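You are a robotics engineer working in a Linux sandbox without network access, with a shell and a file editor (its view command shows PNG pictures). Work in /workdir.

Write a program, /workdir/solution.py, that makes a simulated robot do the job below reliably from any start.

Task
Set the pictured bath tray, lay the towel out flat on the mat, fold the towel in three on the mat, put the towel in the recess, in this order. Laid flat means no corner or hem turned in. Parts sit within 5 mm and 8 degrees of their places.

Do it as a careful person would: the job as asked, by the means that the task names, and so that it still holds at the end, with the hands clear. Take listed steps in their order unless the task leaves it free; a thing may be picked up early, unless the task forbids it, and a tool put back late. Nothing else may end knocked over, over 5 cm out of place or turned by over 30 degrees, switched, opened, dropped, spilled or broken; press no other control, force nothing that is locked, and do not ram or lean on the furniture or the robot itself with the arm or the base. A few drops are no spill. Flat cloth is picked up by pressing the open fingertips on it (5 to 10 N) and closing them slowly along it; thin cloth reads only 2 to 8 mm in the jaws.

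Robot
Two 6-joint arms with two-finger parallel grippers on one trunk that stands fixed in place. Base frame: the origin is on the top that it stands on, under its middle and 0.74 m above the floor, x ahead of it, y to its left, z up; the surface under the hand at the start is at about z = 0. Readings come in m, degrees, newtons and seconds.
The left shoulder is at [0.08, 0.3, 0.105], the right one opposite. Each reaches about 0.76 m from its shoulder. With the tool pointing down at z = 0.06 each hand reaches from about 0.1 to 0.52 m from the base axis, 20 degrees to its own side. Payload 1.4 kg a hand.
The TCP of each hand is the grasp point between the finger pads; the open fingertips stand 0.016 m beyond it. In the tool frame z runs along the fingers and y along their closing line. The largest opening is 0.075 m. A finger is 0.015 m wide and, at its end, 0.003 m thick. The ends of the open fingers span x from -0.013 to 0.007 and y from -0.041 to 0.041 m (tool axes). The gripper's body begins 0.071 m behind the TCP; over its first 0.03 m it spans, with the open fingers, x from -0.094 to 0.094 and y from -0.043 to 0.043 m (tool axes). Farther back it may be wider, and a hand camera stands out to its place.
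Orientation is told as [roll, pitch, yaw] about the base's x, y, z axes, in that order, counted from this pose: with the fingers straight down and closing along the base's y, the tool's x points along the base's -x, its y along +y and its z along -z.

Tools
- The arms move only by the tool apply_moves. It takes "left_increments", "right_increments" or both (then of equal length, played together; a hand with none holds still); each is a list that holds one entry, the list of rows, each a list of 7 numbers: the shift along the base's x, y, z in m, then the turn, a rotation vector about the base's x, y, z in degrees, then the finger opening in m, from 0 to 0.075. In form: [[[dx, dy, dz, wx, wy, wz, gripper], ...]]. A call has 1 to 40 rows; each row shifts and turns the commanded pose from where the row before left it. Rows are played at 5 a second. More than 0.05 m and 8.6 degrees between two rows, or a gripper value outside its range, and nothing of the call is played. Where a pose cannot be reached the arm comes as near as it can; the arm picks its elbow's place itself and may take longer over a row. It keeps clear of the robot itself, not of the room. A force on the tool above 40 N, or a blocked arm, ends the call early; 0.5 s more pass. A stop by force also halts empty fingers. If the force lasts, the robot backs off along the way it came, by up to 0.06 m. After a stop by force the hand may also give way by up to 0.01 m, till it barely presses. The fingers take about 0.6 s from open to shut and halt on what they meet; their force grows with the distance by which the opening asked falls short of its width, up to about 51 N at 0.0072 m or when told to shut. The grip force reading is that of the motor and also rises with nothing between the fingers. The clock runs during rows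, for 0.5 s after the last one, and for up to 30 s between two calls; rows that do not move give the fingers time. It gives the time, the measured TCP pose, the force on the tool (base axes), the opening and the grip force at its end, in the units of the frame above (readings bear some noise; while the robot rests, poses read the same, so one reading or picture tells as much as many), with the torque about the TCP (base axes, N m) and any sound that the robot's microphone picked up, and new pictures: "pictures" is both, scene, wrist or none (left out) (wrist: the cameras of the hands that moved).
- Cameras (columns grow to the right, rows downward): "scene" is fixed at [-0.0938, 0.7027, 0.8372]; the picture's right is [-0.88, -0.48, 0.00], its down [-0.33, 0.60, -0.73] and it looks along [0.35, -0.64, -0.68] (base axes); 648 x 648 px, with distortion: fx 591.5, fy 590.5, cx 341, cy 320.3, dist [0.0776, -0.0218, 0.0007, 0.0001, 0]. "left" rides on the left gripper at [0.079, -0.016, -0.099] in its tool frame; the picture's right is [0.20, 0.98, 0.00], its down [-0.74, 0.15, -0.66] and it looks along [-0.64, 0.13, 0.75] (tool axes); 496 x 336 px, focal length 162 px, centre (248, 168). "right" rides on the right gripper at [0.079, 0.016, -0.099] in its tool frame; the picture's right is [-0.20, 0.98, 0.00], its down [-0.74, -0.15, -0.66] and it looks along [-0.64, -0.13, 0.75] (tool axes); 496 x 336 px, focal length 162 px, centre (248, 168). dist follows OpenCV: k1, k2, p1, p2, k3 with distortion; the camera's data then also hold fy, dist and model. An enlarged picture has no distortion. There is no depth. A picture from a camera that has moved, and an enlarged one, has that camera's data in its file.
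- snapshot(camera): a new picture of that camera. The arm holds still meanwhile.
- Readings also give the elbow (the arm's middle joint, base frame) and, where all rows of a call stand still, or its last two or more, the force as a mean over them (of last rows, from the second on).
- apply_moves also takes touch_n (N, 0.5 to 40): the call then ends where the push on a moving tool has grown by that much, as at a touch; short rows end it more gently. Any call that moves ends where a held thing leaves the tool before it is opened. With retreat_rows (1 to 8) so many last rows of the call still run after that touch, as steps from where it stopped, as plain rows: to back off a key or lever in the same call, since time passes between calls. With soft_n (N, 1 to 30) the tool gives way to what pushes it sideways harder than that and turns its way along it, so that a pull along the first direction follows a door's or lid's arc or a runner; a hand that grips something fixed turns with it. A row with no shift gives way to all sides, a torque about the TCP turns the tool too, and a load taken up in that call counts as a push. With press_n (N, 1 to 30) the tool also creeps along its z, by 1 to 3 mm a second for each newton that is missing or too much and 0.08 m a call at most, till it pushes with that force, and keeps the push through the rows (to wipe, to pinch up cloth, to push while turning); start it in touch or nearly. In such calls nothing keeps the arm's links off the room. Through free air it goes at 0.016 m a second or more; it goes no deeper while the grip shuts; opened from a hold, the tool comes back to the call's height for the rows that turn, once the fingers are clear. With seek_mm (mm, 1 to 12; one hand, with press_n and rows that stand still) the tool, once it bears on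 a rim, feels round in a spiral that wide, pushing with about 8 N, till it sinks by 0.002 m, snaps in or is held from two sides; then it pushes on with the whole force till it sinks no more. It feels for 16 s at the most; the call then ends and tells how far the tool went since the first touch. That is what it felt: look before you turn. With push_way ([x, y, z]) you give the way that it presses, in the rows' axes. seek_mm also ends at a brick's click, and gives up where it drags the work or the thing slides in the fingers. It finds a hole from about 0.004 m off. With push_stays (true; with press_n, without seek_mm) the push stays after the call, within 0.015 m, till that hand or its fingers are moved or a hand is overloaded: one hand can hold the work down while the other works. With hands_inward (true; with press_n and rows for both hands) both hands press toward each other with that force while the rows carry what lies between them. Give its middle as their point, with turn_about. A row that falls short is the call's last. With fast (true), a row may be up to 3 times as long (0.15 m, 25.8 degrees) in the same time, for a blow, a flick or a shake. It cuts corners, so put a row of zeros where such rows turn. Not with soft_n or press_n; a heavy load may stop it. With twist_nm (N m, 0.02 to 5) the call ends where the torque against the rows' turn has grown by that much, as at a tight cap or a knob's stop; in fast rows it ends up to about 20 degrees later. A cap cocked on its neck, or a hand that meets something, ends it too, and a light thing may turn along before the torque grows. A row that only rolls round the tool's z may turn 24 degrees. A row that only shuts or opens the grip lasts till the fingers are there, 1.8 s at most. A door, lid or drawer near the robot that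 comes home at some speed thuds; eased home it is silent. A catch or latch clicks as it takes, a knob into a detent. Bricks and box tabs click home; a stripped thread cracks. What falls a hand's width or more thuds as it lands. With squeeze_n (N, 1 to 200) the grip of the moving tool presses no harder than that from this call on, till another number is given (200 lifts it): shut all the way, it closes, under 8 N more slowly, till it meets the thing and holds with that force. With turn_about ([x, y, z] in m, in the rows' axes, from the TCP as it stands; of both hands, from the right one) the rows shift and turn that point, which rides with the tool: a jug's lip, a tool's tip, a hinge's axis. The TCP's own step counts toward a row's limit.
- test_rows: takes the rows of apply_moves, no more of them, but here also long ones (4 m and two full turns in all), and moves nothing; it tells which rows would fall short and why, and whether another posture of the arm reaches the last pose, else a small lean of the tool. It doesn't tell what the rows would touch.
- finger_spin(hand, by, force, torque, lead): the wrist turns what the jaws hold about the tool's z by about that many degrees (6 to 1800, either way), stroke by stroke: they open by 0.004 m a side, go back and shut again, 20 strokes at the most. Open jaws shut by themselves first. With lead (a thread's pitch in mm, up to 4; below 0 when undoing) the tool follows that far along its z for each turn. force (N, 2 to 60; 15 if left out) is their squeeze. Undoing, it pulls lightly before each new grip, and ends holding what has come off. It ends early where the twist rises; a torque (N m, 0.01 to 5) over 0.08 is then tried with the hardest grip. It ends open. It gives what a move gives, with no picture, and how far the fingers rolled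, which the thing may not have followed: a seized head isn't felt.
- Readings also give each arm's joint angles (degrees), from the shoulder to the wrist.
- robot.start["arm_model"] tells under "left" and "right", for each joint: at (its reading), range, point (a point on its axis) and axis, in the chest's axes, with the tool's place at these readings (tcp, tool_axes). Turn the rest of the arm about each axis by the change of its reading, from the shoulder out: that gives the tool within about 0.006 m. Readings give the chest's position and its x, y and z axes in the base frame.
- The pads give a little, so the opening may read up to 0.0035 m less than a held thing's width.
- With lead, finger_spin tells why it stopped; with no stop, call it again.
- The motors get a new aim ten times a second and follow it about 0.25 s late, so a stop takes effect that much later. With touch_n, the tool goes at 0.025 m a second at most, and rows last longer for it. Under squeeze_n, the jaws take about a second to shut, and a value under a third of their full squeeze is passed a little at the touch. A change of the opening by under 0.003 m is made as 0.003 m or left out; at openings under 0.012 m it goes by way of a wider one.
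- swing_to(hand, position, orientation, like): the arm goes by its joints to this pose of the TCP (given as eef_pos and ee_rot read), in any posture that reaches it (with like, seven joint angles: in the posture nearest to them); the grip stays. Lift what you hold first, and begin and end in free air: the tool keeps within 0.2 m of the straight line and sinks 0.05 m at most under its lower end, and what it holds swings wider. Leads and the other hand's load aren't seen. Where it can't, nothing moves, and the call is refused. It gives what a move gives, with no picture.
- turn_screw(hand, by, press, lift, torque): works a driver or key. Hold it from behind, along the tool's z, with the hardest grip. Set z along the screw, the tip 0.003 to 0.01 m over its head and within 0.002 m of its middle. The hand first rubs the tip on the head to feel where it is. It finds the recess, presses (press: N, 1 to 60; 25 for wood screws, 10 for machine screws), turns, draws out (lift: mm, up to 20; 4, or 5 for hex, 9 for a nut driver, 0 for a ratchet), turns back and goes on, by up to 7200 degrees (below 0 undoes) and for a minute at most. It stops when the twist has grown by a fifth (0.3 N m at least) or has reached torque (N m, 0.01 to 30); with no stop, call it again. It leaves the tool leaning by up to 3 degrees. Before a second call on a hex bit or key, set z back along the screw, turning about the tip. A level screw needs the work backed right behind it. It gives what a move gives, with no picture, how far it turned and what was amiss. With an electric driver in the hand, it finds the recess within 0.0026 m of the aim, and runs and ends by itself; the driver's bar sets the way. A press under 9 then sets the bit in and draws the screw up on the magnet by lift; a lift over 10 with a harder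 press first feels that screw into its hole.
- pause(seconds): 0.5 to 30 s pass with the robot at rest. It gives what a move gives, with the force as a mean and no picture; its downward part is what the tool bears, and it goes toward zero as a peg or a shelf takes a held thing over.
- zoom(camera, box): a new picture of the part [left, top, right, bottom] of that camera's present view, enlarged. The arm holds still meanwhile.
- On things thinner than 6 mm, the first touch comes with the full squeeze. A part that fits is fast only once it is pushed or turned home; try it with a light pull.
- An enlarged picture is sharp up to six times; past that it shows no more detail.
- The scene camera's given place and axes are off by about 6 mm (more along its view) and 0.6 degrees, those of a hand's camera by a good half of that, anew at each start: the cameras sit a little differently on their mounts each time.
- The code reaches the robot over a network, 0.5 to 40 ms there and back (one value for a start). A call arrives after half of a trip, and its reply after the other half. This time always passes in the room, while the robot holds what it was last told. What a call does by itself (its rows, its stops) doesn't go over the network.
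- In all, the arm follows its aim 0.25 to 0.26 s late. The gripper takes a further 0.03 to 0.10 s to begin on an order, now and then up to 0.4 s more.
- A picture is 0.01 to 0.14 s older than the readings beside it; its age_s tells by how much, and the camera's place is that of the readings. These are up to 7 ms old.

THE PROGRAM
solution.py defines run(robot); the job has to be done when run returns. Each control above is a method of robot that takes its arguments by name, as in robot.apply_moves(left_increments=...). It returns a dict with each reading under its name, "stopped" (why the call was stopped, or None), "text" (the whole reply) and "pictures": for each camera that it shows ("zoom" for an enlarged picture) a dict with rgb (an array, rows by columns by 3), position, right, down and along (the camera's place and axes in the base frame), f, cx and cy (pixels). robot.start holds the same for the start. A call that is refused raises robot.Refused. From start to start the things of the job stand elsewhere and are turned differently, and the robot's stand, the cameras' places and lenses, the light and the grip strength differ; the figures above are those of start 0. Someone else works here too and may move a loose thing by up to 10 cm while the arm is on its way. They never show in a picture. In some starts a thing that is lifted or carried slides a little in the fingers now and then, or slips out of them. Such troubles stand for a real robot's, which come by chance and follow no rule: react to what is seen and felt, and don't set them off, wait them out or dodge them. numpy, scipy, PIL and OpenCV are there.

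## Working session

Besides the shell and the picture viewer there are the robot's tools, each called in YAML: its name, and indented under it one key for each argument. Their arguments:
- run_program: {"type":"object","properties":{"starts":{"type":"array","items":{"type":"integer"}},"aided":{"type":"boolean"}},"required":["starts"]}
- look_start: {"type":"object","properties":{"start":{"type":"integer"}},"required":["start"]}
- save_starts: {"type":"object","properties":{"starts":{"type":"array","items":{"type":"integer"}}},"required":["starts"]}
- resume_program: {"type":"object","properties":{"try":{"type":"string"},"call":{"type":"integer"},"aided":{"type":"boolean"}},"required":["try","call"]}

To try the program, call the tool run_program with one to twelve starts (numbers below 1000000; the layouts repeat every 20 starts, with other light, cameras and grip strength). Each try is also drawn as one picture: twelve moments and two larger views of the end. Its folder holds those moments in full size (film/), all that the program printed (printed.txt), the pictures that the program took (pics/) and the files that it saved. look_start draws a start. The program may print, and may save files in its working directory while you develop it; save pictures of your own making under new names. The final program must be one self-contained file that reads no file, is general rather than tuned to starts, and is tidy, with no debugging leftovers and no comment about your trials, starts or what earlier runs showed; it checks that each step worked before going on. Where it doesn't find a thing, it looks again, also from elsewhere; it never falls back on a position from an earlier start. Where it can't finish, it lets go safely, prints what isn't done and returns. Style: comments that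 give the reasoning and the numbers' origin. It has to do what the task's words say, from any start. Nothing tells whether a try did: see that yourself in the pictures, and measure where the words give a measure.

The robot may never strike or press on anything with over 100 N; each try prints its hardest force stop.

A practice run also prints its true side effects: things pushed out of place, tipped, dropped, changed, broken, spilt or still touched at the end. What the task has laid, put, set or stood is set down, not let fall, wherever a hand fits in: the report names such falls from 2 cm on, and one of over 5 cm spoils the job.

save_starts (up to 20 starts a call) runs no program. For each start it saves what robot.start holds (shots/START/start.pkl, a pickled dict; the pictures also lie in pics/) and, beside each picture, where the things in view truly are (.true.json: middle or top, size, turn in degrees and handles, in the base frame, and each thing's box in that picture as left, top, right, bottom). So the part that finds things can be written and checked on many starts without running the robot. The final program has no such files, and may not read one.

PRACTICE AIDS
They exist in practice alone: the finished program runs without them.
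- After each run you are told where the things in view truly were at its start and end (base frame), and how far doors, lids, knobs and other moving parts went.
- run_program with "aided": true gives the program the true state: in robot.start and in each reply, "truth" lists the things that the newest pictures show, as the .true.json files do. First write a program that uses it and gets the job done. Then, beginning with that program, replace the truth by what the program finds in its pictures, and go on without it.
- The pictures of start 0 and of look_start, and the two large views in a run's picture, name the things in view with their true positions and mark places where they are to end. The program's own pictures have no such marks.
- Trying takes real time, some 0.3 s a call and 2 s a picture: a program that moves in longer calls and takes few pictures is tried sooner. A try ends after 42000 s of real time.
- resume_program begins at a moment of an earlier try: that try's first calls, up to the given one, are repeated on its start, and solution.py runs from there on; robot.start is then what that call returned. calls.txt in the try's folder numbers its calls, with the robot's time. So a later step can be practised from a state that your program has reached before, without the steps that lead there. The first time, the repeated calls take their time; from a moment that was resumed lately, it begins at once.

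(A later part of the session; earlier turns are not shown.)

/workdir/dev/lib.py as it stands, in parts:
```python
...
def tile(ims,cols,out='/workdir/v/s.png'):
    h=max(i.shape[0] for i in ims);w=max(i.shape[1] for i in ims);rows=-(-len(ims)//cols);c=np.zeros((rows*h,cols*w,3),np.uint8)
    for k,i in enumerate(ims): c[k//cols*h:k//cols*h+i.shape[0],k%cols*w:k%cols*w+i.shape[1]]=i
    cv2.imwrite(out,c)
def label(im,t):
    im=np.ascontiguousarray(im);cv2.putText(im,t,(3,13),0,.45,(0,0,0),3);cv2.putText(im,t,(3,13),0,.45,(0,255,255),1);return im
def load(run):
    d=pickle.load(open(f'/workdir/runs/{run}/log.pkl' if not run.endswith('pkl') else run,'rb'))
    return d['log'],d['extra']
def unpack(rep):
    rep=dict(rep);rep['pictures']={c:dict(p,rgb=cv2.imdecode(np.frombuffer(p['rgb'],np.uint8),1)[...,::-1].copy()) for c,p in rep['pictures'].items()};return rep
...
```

```bash
cd /workdir; grep -v '^  ' runs/009_start11/notes.txt | cut -c1-200 | tail -22;  for s in 1 6 3; do grep -v '^  \|^left\|^$' runs/009_start$s/notes.txt | cut -c1-200 | head -26; done; cd dev; cat > t10.py <<'E'
from lib import *
# zooms of a run: python3 t10.py run k1 k2 ...
log,_=load(sys.argv[1]);ks=[int(k) for k in sys.argv[2:]];ims=[]
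for k,(name,kw,rep,w) in enumerate(log):
    if (k in ks or (not ks and name=='zoom')) and rep['pictures']:
        p=list(unpack(rep)['pictures'].values())[0];ims.append(label(p['rgb'][...,::-1].copy(),str(k)))
tile(ims[:20],4)
E
python3 t10.py 009_start0 20 29 32 38 44 48 51 60 62 63 66 72
```

```text
[182 244s] CHECK lid 1.97 [-0.1 -0.7  0.7] err(1,-0,0) tilt 0/0 {'name': 'tub lid', 'centre': [0.296, -0.307, 0.087], 'size': [0.041, 0.041, 0.018], 'yaw': -62.0, 'tilt': 0, 'foot_top_z': [0.078, 0.09
[182 244s] pick plan dish 0.5 tilt -35 0.075
[185 253s] last look True 1.37 err(-2,1,-1) tilt 0/0 yaw -0
[191 262s] gripped 0.0 0.05 err(-2,1,-1) tilt 0/0 yaw -0
[199 273s] stock 3 soap 1.62 err(-1,-0,-1) tilt 0/0 yaw 1
[199 273s] stock 3 dish 1.52 err(-1,0,0) tilt 0/0 yaw -1
[199 273s] pick plan dish 0.6 tilt -35 0.075
[202 278s] last look True 1.44 err(-1,1,-1) tilt 0/0 yaw 0
[208 288s] gripped 0.0 0.05 err(-1,1,-1) tilt 0/0 yaw 0
[216 299s] stock 3 soap 1.54 err(-1,-0,-1) tilt 0/0 yaw 2
[216 299s] stock 3 dish 1.51 err(-1,1,0) tilt 0/0 yaw -1
[216 299s] pick plan dish 0.6 tilt -35 0.075
[219 304s] last look True 1.49 err(-2,1,-1) tilt 0/0 yaw 0
[225 314s] gripped 0.0 0.05 err(-2,1,-1) tilt 0/0 yaw 0
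[233 326s] stock 3 soap 1.64 err(-1,-0,-1) tilt 0/0 yaw -0
[233 326s] stock 3 dish 1.6 err(-93,-239,-0) tilt 0/0 yaw -17
[233 326s] pick plan dish 0.2 tilt 0 0.075
[236 334s] last look True 1.05 err(-101,-238,0) tilt 0/0 yaw -17
[239 343s] gripped 0.0 0.05 err(-101,-238,0) tilt 0/0 yaw -17
[241 345s] Traceback (most recent call last):
<run_path>.Trouble: the dish could not be put in its place

[0 0s] 1
[17 32s] stock 3 lid 1.8 err(-0,-1,0) tilt 0/0
[17 32s] stock 3 mouthwash 1.22 err(-0,-0,1) tilt 0/0
[17 32s] stock 3 bath oil 1.27 err(0,-0,0) tilt 0/0
[17 32s] stock 3 tub 1.27 err(0,-1,0) tilt 0/0
[17 32s] stock 3 lotion 0.99 err(0,0,0) tilt 0/0
[17 32s] stock 3 soap 1.63 err(-0,-1,-0) tilt 0/0 yaw 1
[17 32s] stock 3 dish 1.69 err(-1,-0,0) tilt 0/0 yaw 1
[17 32s] pick plan mouthwash 0.1 tilt 14 0.06
[20 40s] last look False 1.6 err(-0,-1,1) tilt 0/0
[26 49s] gripped 0.0293 0.03 err(-0,-1,1) tilt 0/0
[29 50s] held False 1.71 slid [-0.6  1.  -2.4] at [ 378.4 -487.    34.3] err(-1,-1,3) tilt 2/1
[32 56s] held True 1.21 slid [ 0.1 -0.3  0.2] at [ 439.3 -255.4   45.7] err(-2,1,2) tilt 1/1
[38 60s] held True 0.68 slid [-11.4  -3.3   0.3] at [ 447.4 -259.7   27.2] err(3,-2,4) tilt 9/3
[38 60s] over [ 9.959 -3.32  21.236]
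[44 66s] held True 0.69 slid [ -2.1  -1.9 -10.8] at [ 447.5 -259.6   24.4] err(2,-3,3) tilt 3/26
[44 66s] in [ 9.982 -3.282 18.373] [3.0, -0.8, 6.3]
[45 71s] seek time_s: 71.4
[47 71s] held True 0.61 slid [ 15.7   0.2 -13.2] at [ 449.2 -261.4   11.3] err(-8,-2,10) tilt 9/65
[51 74s] CHECK mouthwash 0.27 [ 2.5 -0.5 -3.3] err(-28,5,3) tilt 4/71 {'name': 'mouthwash bottle', 'centre': [0.47, -0.26, 0.044], 'size': [0.03, 0.03, 0.088], 'yaw': -121.0, 'tilt': 71, 'foot_top_z':
[57 86s] stock 3 lid 1.81 err(-1,-0,0) tilt 0/0
[57 86s] stock 3 mouthwash 0.4 err(-147,-347,-29) tilt 90/71
[57 86s] stock 3 bath oil 1.22 err(0,-0,1) tilt 0/0
[57 86s] stock 3 tub 1.19 err(0,-1,0) tilt 0/0
[57 86s] stock 3 lotion 1.03 err(0,-0,0) tilt 0/0
[57 86s] stock 3 soap 1.73 err(0,-1,-0) tilt 0/0 yaw 1
[0 0s] 6
[17 30s] stock 3 lid 1.41 err(-2,-2,0) tilt 0/0
[17 30s] stock 3 mouthwash 1.04 err(-2,-0,2) tilt 0/0
[17 30s] stock 3 bath oil 1.03 err(-2,-2,1) tilt 0/0
[17 30s] stock 3 tub 1.09 err(-1,-1,1) tilt 0/0
[17 30s] stock 3 lotion 1.03 err(0,-2,-0) tilt 0/0
[17 30s] stock 3 soap 1.51 err(-3,-2,0) tilt 0/0 yaw -1
[17 30s] stock 3 dish 1.48 err(-1,-2,0) tilt 0/0 yaw -1
[17 30s] Traceback (most recent call last):
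<run_path>.Trouble: the mouthwash is out of reach
[0 0s] 3
[18 36s] stock 3 lid 1.6 err(1,-1,0) tilt 0/0
[18 36s] stock 3 mouthwash 1.23 err(-1,-1,1) tilt 0/0
[18 36s] stock 3 bath oil 1.24 err(1,-1,1) tilt 0/0
[18 36s] stock 3 tub 1.24 err(-0,-1,1) tilt 0/0
[18 36s] stock 3 lotion 1.13 err(1,-0,0) tilt 0/0
[18 36s] stock 3 soap 1.42 err(0,-1,-0) tilt 0/0 yaw -0
[18 36s] stock 3 dish 1.45 err(2,-1,-1) tilt 0/0 yaw -1
[18 36s] pick plan mouthwash 0.1 tilt 14 0.06
[21 43s] last look False 1.49 err(-0,1,2) tilt 0/0
[27 51s] gripped 0.0291 0.03 err(-0,1,2) tilt 0/0
[30 53s] held False 1.62 slid [ 0.6  0.3 -2.7] at [  89.1 -519.8   38.6] err(-1,2,5) tilt 2/1
[33 58s] held True 1.25 slid [-0.9  0.7 -1.3] at [ 476.9 -313.    43.6] err(-2,1,2) tilt 2/1
[39 63s] held True 1.23 slid [ 0.2  0.8 -0.2] at [ 475.5 -311.2   31.6] err(-2,1,2) tilt 1/2
[39 63s] over [ 4.049  2.667 25.591]
[45 68s] held True 0.81 slid [-3.9  0.  -1.3] at [ 472.6 -316.    12. ] err(-2,1,3) tilt 5/3
[45 68s] in [ 1.13  -2.223  5.989] [4.5, 0.5, 8.5]
[49 70s] CHECK mouthwash 1.15 [-3.6 -1.   2.6] err(1,0,1) tilt 1/0 {'name': 'mouthwash bottle', 'centre': [0.49, -0.308, 0.052], 'size': [0.03, 0.03, 0.088], 'yaw': 12.0, 'tilt': 0, 'foot_top_z': [0.0
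[49 70s] pick plan lotion 0.3 tilt 49 0.06
[52 77s] last look False 1.06 err(1,-2,1) tilt 0/0
[55 82s] gripped 0.0294 0.03 err(1,-1,1) tilt 0/0
[58 84s] held False 1.52 slid [ 0.8 -0.1 -5.2] at [ 600.5 -476.7   44.2] err(-1,-0,5) tilt 2/1
[61 90s] held True 1.08 slid [-1.9 -0.7  3.1] at [ 409.4 -314.6   46.3] err(0,0,1) tilt 3/2
[66 93s] held True 1.27 slid [ 0.7 -0.1 -0.4] at [ 408.  -311.2   28. ] err(0,-0,1) tilt 1/0
[66 93s] over [ 0.387  1.837 21.974]
[72 98s] held True 1.22 slid [ 4.1  0.1 -6.3] at [ 418.1 -313.8   24.3] err(4,-0,-0) tilt 10/15
```

View /workdir/v/s.png

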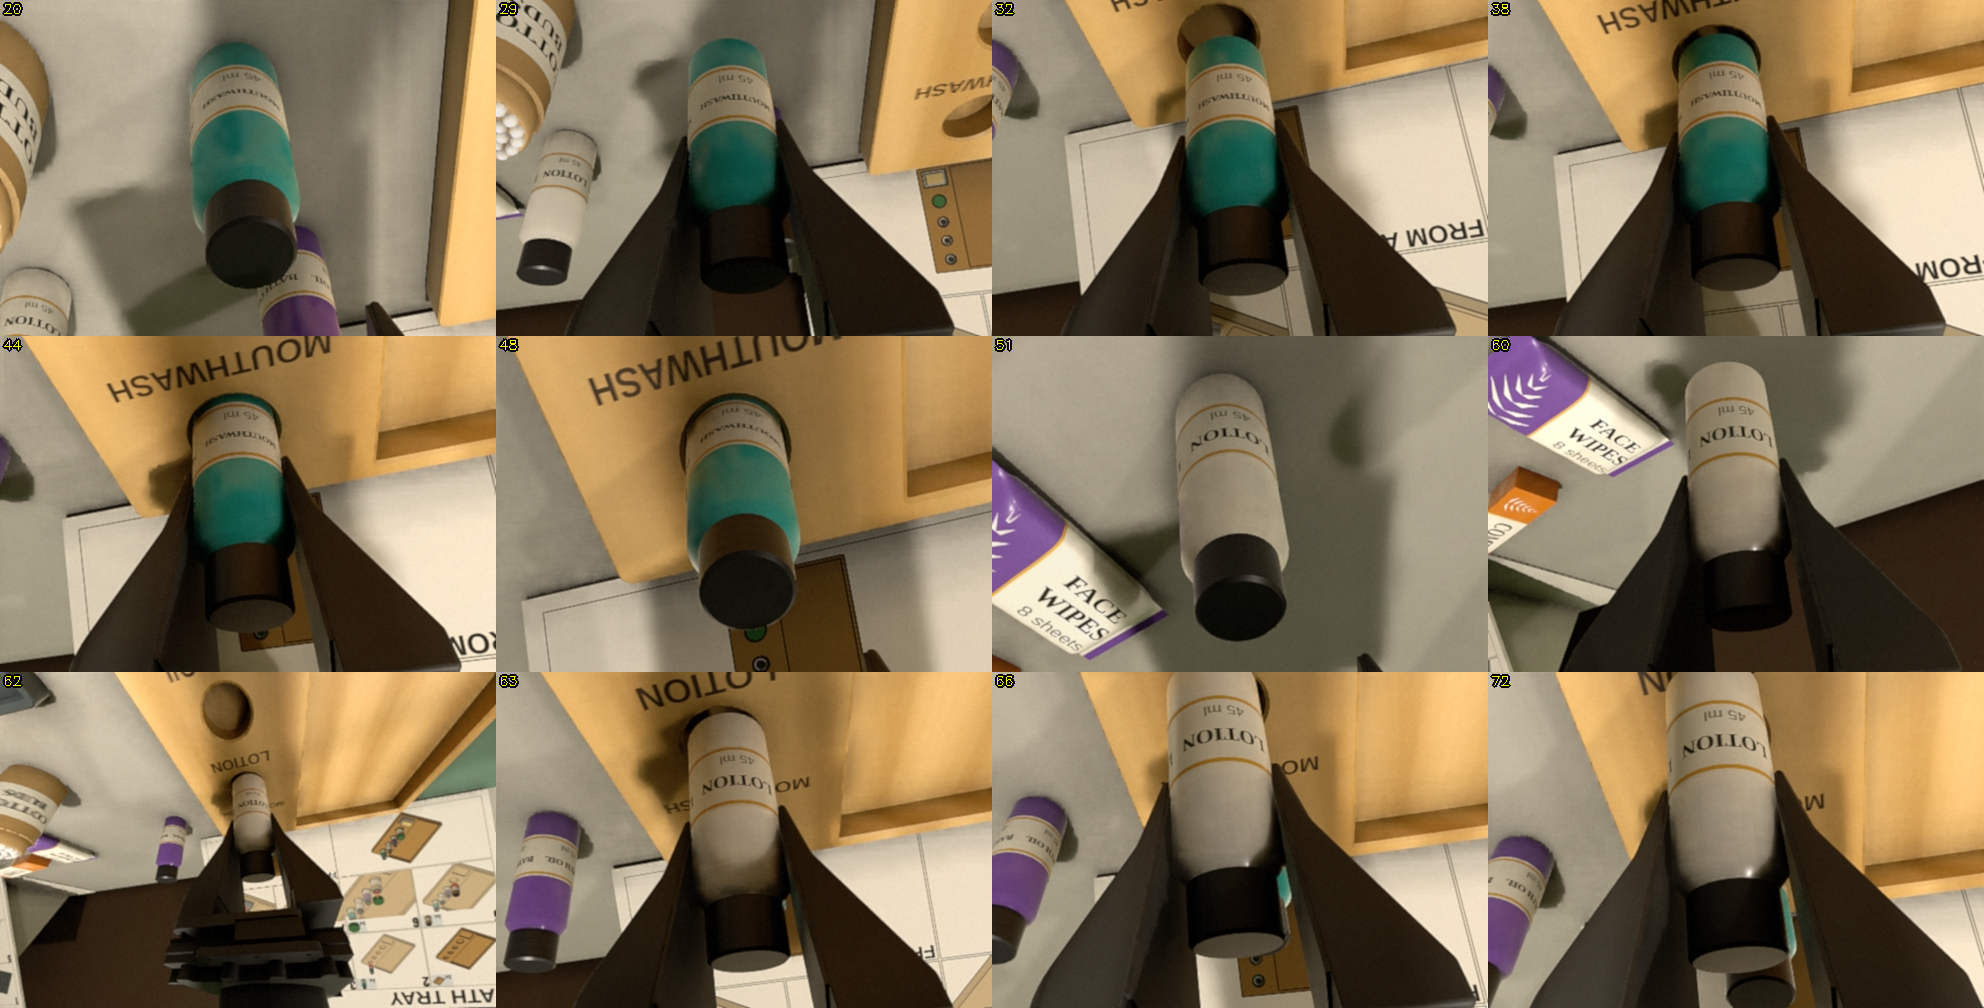

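```bash
cd /workdir; ls; wc -l src/*.py dev/*.py; cat src/a_geometry.py
```

```text
dev
pics
runs
shots
solution.py
src
start0
v
   305 src/a_geometry.py
   490 src/b_vision.py
   336 src/c_motion.py
   210 src/d_things.py
   300 src/e_tray.py
    15 dev/a1.py
    62 dev/a2.py
    24 dev/a3.py
     8 dev/build.py
    15 dev/cache.py
    92 dev/core0.py
   117 dev/core1.py
    11 dev/dry.py
    24 dev/e1.py
    27 dev/e2.py
    19 dev/e3.py
   124 dev/e4.py
    12 dev/e5.py
    31 dev/fake.py
     6 dev/fakecloth.py
    18 dev/kin0.py
    77 dev/lib.py
     1 dev/model.py
    13 dev/mont.py
    13 dev/reach.py
    33 dev/rec.py
    12 dev/t1.py
     7 dev/t10.py
     9 dev/t2.py
     6 dev/t3.py
    13 dev/t4.py
     6 dev/t5.py
    36 dev/t6.py
    18 dev/t7.py
    15 dev/t8.py
    20 dev/t9.py
    14 dev/tcal.py
    91 dev/trk0.py
    66 dev/trk1.py
    24 dev/vis0.py
  2720 total
import collections
import copy
import functools
import itertools
import math

import cv2
import numpy as np
from scipy import ndimage
from scipy.spatial.distance import cdist
from scipy.spatial.transform import Rotation

# Lengths are in metres and angles in radians unless a name or comment says degrees.
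# A pose is a 4x4 matrix in the base frame.
DEG = math.pi / 180
UP = np.array([0.0, 0.0, 1.0])
FULL_OPEN = 0.075
AJAR = 0.014  # nearly shut fingers hide least from the camera; below 0.012 they move slowly
TIP = 0.016  # the fingertips stand this far beyond the TCP


class Trouble(Exception):
    """A step could not be done; the text says which."""


# ---------------------------------------------------------------- geometry

def rot(vector):
    return cv2.Rodrigues(np.asarray(vector, float))[0]


def rotvec(matrix):
    return Rotation.from_matrix(matrix).as_rotvec()


def pose(place, axes=None):
    result = np.eye(4)
    result[:3, 3] = place
    if axes is not None:
        result[:3, :3] = axes
    return result


def flat_pose(x, y, yaw, z=0.0):
    return pose([x, y, z], rot(yaw * UP))


def apply(frame, points):
    return np.asarray(points, float) @ frame[:3, :3].T + frame[:3, 3]


def inverse(frame):
    return pose(-frame[:3, :3].T @ frame[:3, 3], frame[:3, :3].T)


def nudged(frame, step):
    """The pose shifted by step[:3] and turned about its own origin by step[3:] (base axes)."""
    return pose(frame[:3, 3] + step[:3], rot(step[3:]) @ frame[:3, :3])


def shifted(frame, shift):
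    return pose(frame[:3, 3] + shift, frame[:3, :3])


def between(start, end, share):
    turn = rotvec(end[:3, :3] @ start[:3, :3].T)
    return nudged(start, share * np.r_[end[:3, 3] - start[:3, 3], turn])


def norm(vector):
    return float(np.linalg.norm(vector))


def unit(vector):
    return np.asarray(vector, float) / max(norm(vector), 1e-12)


def heading(vector):
    return math.atan2(vector[1], vector[0])


def level(angle):
    return np.array([math.cos(angle), math.sin(angle), 0.0])


def wrap(angle, period=2 * math.pi):
    return (angle + period / 2) % period - period / 2


def tool_axes(yaw, tilt=0.0, toward=None):
    """Fingers down, turned by yaw, then leant by tilt so that they point toward a heading."""
    toward = yaw if toward is None else toward
    return rot(tilt * level(toward - 90 * DEG)) @ rot(yaw * UP) @ np.diag([-1.0, 1.0, -1.0])


def box_corners(xs, ys, zs):
    return np.array(list(itertools.product(xs, ys, zs)), float)


def solid_distance(gaps):
    """Signed distance to a solid from the gaps to its pairs of faces (last axis)."""
    return np.linalg.norm(np.maximum(gaps, 0), axis=-1) + np.minimum(gaps.max(axis=-1), 0)


def hand_solids(width):
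    """Convex parts of the hand in the tool frame: two wedge fingers and the body.

    Tip and body sizes are from the robot's description, the wedges from its pictures."""
    wedge = np.vstack([box_corners((-0.008, 0.007), (0, 0.003), (TIP,)),
                       box_corners((-0.085, 0.007), (0, 0.022), (-0.062, -0.075))])
    fingers = [(wedge + [0, width / 2, 0]) * [1, side, 1] for side in (-1, 1)]
    return fingers + [box_corners((-0.09, -0.003), (-0.043, 0.043), (-0.064, -0.1))]


# Points about 1 cm apart on these solids: on a finger whose inner face is y = 0, and on the body.
FINGER_SKIN = np.array([(x, y, TIP - 0.078 * share) for share in np.linspace(0, 1, 9)
                        for x in np.linspace(-0.008 - 0.077 * share, 0.007, 2 + round(7 * share))
                        for y in (0, 0.003 + 0.019 * share)])
BODY_SKIN = box_corners(np.linspace(-0.09, -0.003, 7), np.linspace(-0.043, 0.043, 7), (-0.064, -0.095))


def as_balls(points):
    return np.column_stack([points, np.zeros(len(points))])


# ---------------------------------------------------------------- the arm

class Arm:
    """One arm: base yaw, three pitches, wrist yaw and roll.

    Joint vectors are motor angles. `error` holds what the calibration has learnt of how the
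    real arm differs from them, so `hand` and `solve` deal in true poses."""

    # With these motor angles the upper arm stands upright and the tool points along +x.
    STRAIGHT = np.radians([0, 0, 90, 0, 90, 0])
    AXES = np.array([[0, 0, 1], [0, 1, 0], [0, 1, 0], [0, 1, 0], [0, 0, 1], [1, 0, 0]], float)
    # One sigma of the unknowns: joint zeros (the description's 2 to 6 degrees), sag per N m
    # of four joints, the camera's seat (shift, turn) and the arm's foot (shift, lean).
    ERROR_SIGMA = np.r_[[2.5 * DEG] * 6, np.radians([0.3, 0.3, 1.0, 1.0]),
                        [0.0035] * 3, [0.4 * DEG] * 3, [0.0015] * 3, [0.2 * DEG] * 2]

    def __init__(self, name, start):
        self.name = name
        model = start["arm_model"][name]
        self.used = [i for i, axis in enumerate(model["axis"]) if any(axis)]
        self.limits = np.radians(model["range"])[self.used]
        frame, points, axes = pose(start["chest position"]), [], []
        for i, angle in zip(self.used, self.STRAIGHT):
            axis, point = unit(model["axis"][i]), np.array(model["point"][i])
            points.append(apply(frame, point))
            axes.append(frame[:3, :3] @ axis)
            turn = rot(axis * (angle - model["at"][i] * DEG))
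            frame = frame @ pose(point - turn @ point, turn)
        self.signs = np.sign(np.sum(np.array(axes) * self.AXES, axis=1))
        points[4] = points[5] = np.array([points[4][0], points[0][1], points[5][2]])  # where both axes cross
        self.foot = points[0]
        self.base = np.array([[*self.foot[:2], z, 0.052] for z in (0.03, 0.1)])  # as balls
        self.links = np.diff(points + [apply(frame, model["tcp"])], axis=0) * [1, 0, 1]
        self.error = np.zeros(len(self.ERROR_SIGMA))
        # Friction stops each joint about this far short of its command.
        self.lag = np.radians([0.33, 0.8, 0.9, 0.45, 0.4, 0.7])
        self.read(start)
        self.command = self.q.copy()
        self.grip = min(self.width, FULL_OPEN)
        self.mount = inverse(self.chain(self.q)[0]) @ camera_pose(start["pictures"][name])

    def read(self, reply):
        axes = Rotation.from_euler("xyz", reply[self.name + "_ee_rot"], degrees=True).as_matrix()
        self.read_pose(pose(reply[self.name + "_eef_pos"], axes @ tool_axes(0)),
                       np.radians(reply[self.name + "_joint angles"])[self.used])
        self.width = reply[self.name + "_gripper_width"]

    def read_pose(self, tool, rough):
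        """Poses are read ten times finer than the joints, so the angles are taken from them."""
        fine = self.unchain(tool)
        self.q = fine if fine is not None and np.abs(fine - rough).max() < 2 * DEG else rough

    def chain(self, q):
        """Tool pose, joint points and joint axes of a perfect arm."""
        axes, place, points, hinges = np.eye(3), self.foot, [], []
        for axis, link, sign, angle in zip(self.AXES, self.links, self.signs, q - self.STRAIGHT):
            points.append(place)
            hinges.append(sign * axes @ axis)
            axes = axes @ rot(axis * sign * angle)
            place = place + axes @ link
        tool = axes @ np.array([[0, 0, 1.0], [0, 1, 0], [-1, 0, 0]])
        return pose(place, tool), np.array(points), np.array(hinges)

    def unchain(self, tool):
        """The inverse of `chain` with the elbow up, or None."""
        wrist = apply(tool, [self.links[5][2], 0, -self.links[5][0]]) - self.foot
        swing = heading(wrist)
        along, across, up = rot(-swing * UP) @ tool[:3, 2]
        pitch, yaw = math.atan2(-up, along), math.asin(np.clip(across, -1, 1))
        r = math.hypot(*wrist[:2]) - self.links[0][0] - self.links[3][0] * math.cos(pitch)
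        z = wrist[2] - self.links[0][2] + self.links[3][0] * math.sin(pitch)
        upper, fore = norm(self.links[1]), norm(self.links[2])
        cosine = (r * r + z * z - upper * upper - fore * fore) / (2 * upper * fore)
        if abs(cosine) > 1:
            return None
        bend = math.acos(cosine)
        shoulder = math.atan2(r, z) - math.atan2(fore * math.sin(bend), upper + fore * cosine)
        elbow = bend - math.atan2(self.links[2][0], self.links[2][2])
        closing = (rot(swing * UP) @ rot([0, pitch, 0]) @ rot(yaw * UP)).T @ tool[:3, 1]
        angles = [swing, shoulder, elbow, wrap(pitch - shoulder - elbow), yaw,
                  math.atan2(closing[2], closing[1])]
        return self.STRAIGHT + self.signs * angles

    def load(self, q):
        """Rough gravity torque (N m) on the three pitches and the wrist yaw; sag grows with it."""
        _, shoulder, elbow, wrist, yaw, _ = (q - self.STRAIGHT) * self.signs
        pitch = shoulder + elbow + wrist
        hand = 1.5 * math.cos(pitch) * math.cos(yaw)
        fore = hand + 5.0 * math.cos(shoulder + elbow - 0.24)
        return np.array([fore + 8.3 * math.sin(shoulder), fore, hand,
                         -self.signs[4] * math.sin(pitch) * math.sin(yaw)])

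    def slip(self, q):
        """True joint angles less the motors' angles."""
        return self.error[:6] + np.r_[0, self.error[6:10] * self.load(q), 0]

    def stand(self):
        """Shift and lean of the whole arm about its foot."""
        lean = rot(np.r_[self.error[19:21], 0])
        return pose(self.foot + self.error[16:19] - lean @ self.foot, lean)

    def hand(self, q=None):
        q = self.q if q is None else q
        return self.stand() @ self.chain(q + self.slip(q))[0]

    def camera(self, q=None):
        return self.hand(q) @ nudged(self.mount, self.error[10:16])

    def camera_slopes(self, q):
        """How the camera shifts and turns with each entry of `error`."""
        tool, points, hinges = self.chain(q + self.slip(q))
        eye = apply(tool, self.mount[:3, 3])
        joints = np.vstack([np.cross(hinges, eye - points).T, hinges.T])
        lean = np.vstack([np.cross(np.eye(3)[:2], eye - self.foot).T, np.eye(3)[:, :2]])
        return np.hstack([joints, joints[:, 1:5] * self.load(q), np.kron(np.eye(2), tool[:3, :3]),
                          np.eye(6)[:, :3], lean])

    def solve(self, tool, margin=2.5 * DEG):
        """Motor angles that put the real hand at this pose, or None."""
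        true = self.unchain(inverse(self.stand()) @ tool)
        if true is None:
            return None
        q = true - self.slip(true - self.slip(true))
        # A nearly straight elbow (14 degrees) makes the joints race, so it counts as a limit.
        inside = (q > self.limits[:, 0] + margin).all() and (q < self.limits[:, 1] - margin).all()
        return q if inside and q[2] > 28 * DEG else None

    def bearing(self, place):
        return heading(np.asarray(place[:2]) - self.foot[:2])

    def links_as_balls(self, q):
        """Balls (x, y, z, radius) round the camera with its stalk, the motors and the links."""
        tool, joints, hinges = self.chain(q + self.slip(q))
        eye = self.mount[:3, 3]
        local = [[*(eye + [0.003, 0, -0.004]), 0.019], [*(eye * [0.65, 1, 1.08]), 0.012],
                 [*(eye * [0.3, 1, 1.08]), 0.012], [-0.044, 0, -0.125, 0.04]]
        balls = [[*apply(tool, ball[:3]), ball[3]] for ball in local]
        balls += [[*joints[4], 0.04], [*(joints[4] + 0.06 * self.signs[4] * hinges[4]), 0.037]]
        for a, b in zip(joints[1:3], joints[2:4]):
            balls += [[*(a + share * (b - a)), 0.048] for share in (0.25, 0.5, 0.75, 1)]
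        return np.array(balls)

    def bulk(self, q):
        """The whole arm as a few balls."""
        hand = apply(self.hand(q), [[-0.005, 0, -0.01], [-0.045, 0, -0.075]])
        return np.vstack([np.column_stack([hand, [0.045, 0.068]]), self.links_as_balls(q)])

    def aims(self, path):
        """Commands for a path of postures: each joint is sent past its aim by its friction's lag."""
        place, commands = self.q, [self.command]
        for q in path:
            moves = abs(q - place) > 0.06 * DEG
            commands.append(np.where(moves, q + self.lag * np.sign(q - place), commands[-1]))
            place = np.where(moves, q, place)
        return commands

    def anchor(self, before, commands):
        """Infer the standing command from where the joints came to rest, as it cannot be read.

        A joint that was last sent one way lags on that side; without known commands (after
        a stop or a press) its own movement tells the side."""
        if commands is None:
            side = np.where(abs(self.q - before) > 0.15 * DEG, np.sign(self.q - before), 0)
        else:
            side = np.zeros(6)
            for step in np.diff(commands, axis=0):
                side = np.where(step != 0, np.sign(step), side)
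        self.command = self.q + np.where(side != 0, side * self.lag, np.clip(self.command - before, -self.lag, self.lag))

    def rows(self, commands, grips):
        tools = [self.chain(q)[0] for q in commands]
        return [[*(b[:3, 3] - a[:3, 3]), *(rotvec(b[:3, :3] @ a[:3, :3].T) / DEG), grip]
                for a, b, grip in zip(tools, tools[1:], grips)]


def camera_pose(picture):
    u, _, v = np.linalg.svd(np.array([picture["right"], picture["down"], picture["along"]]).T)
    return pose(picture["position"], u @ v)
```

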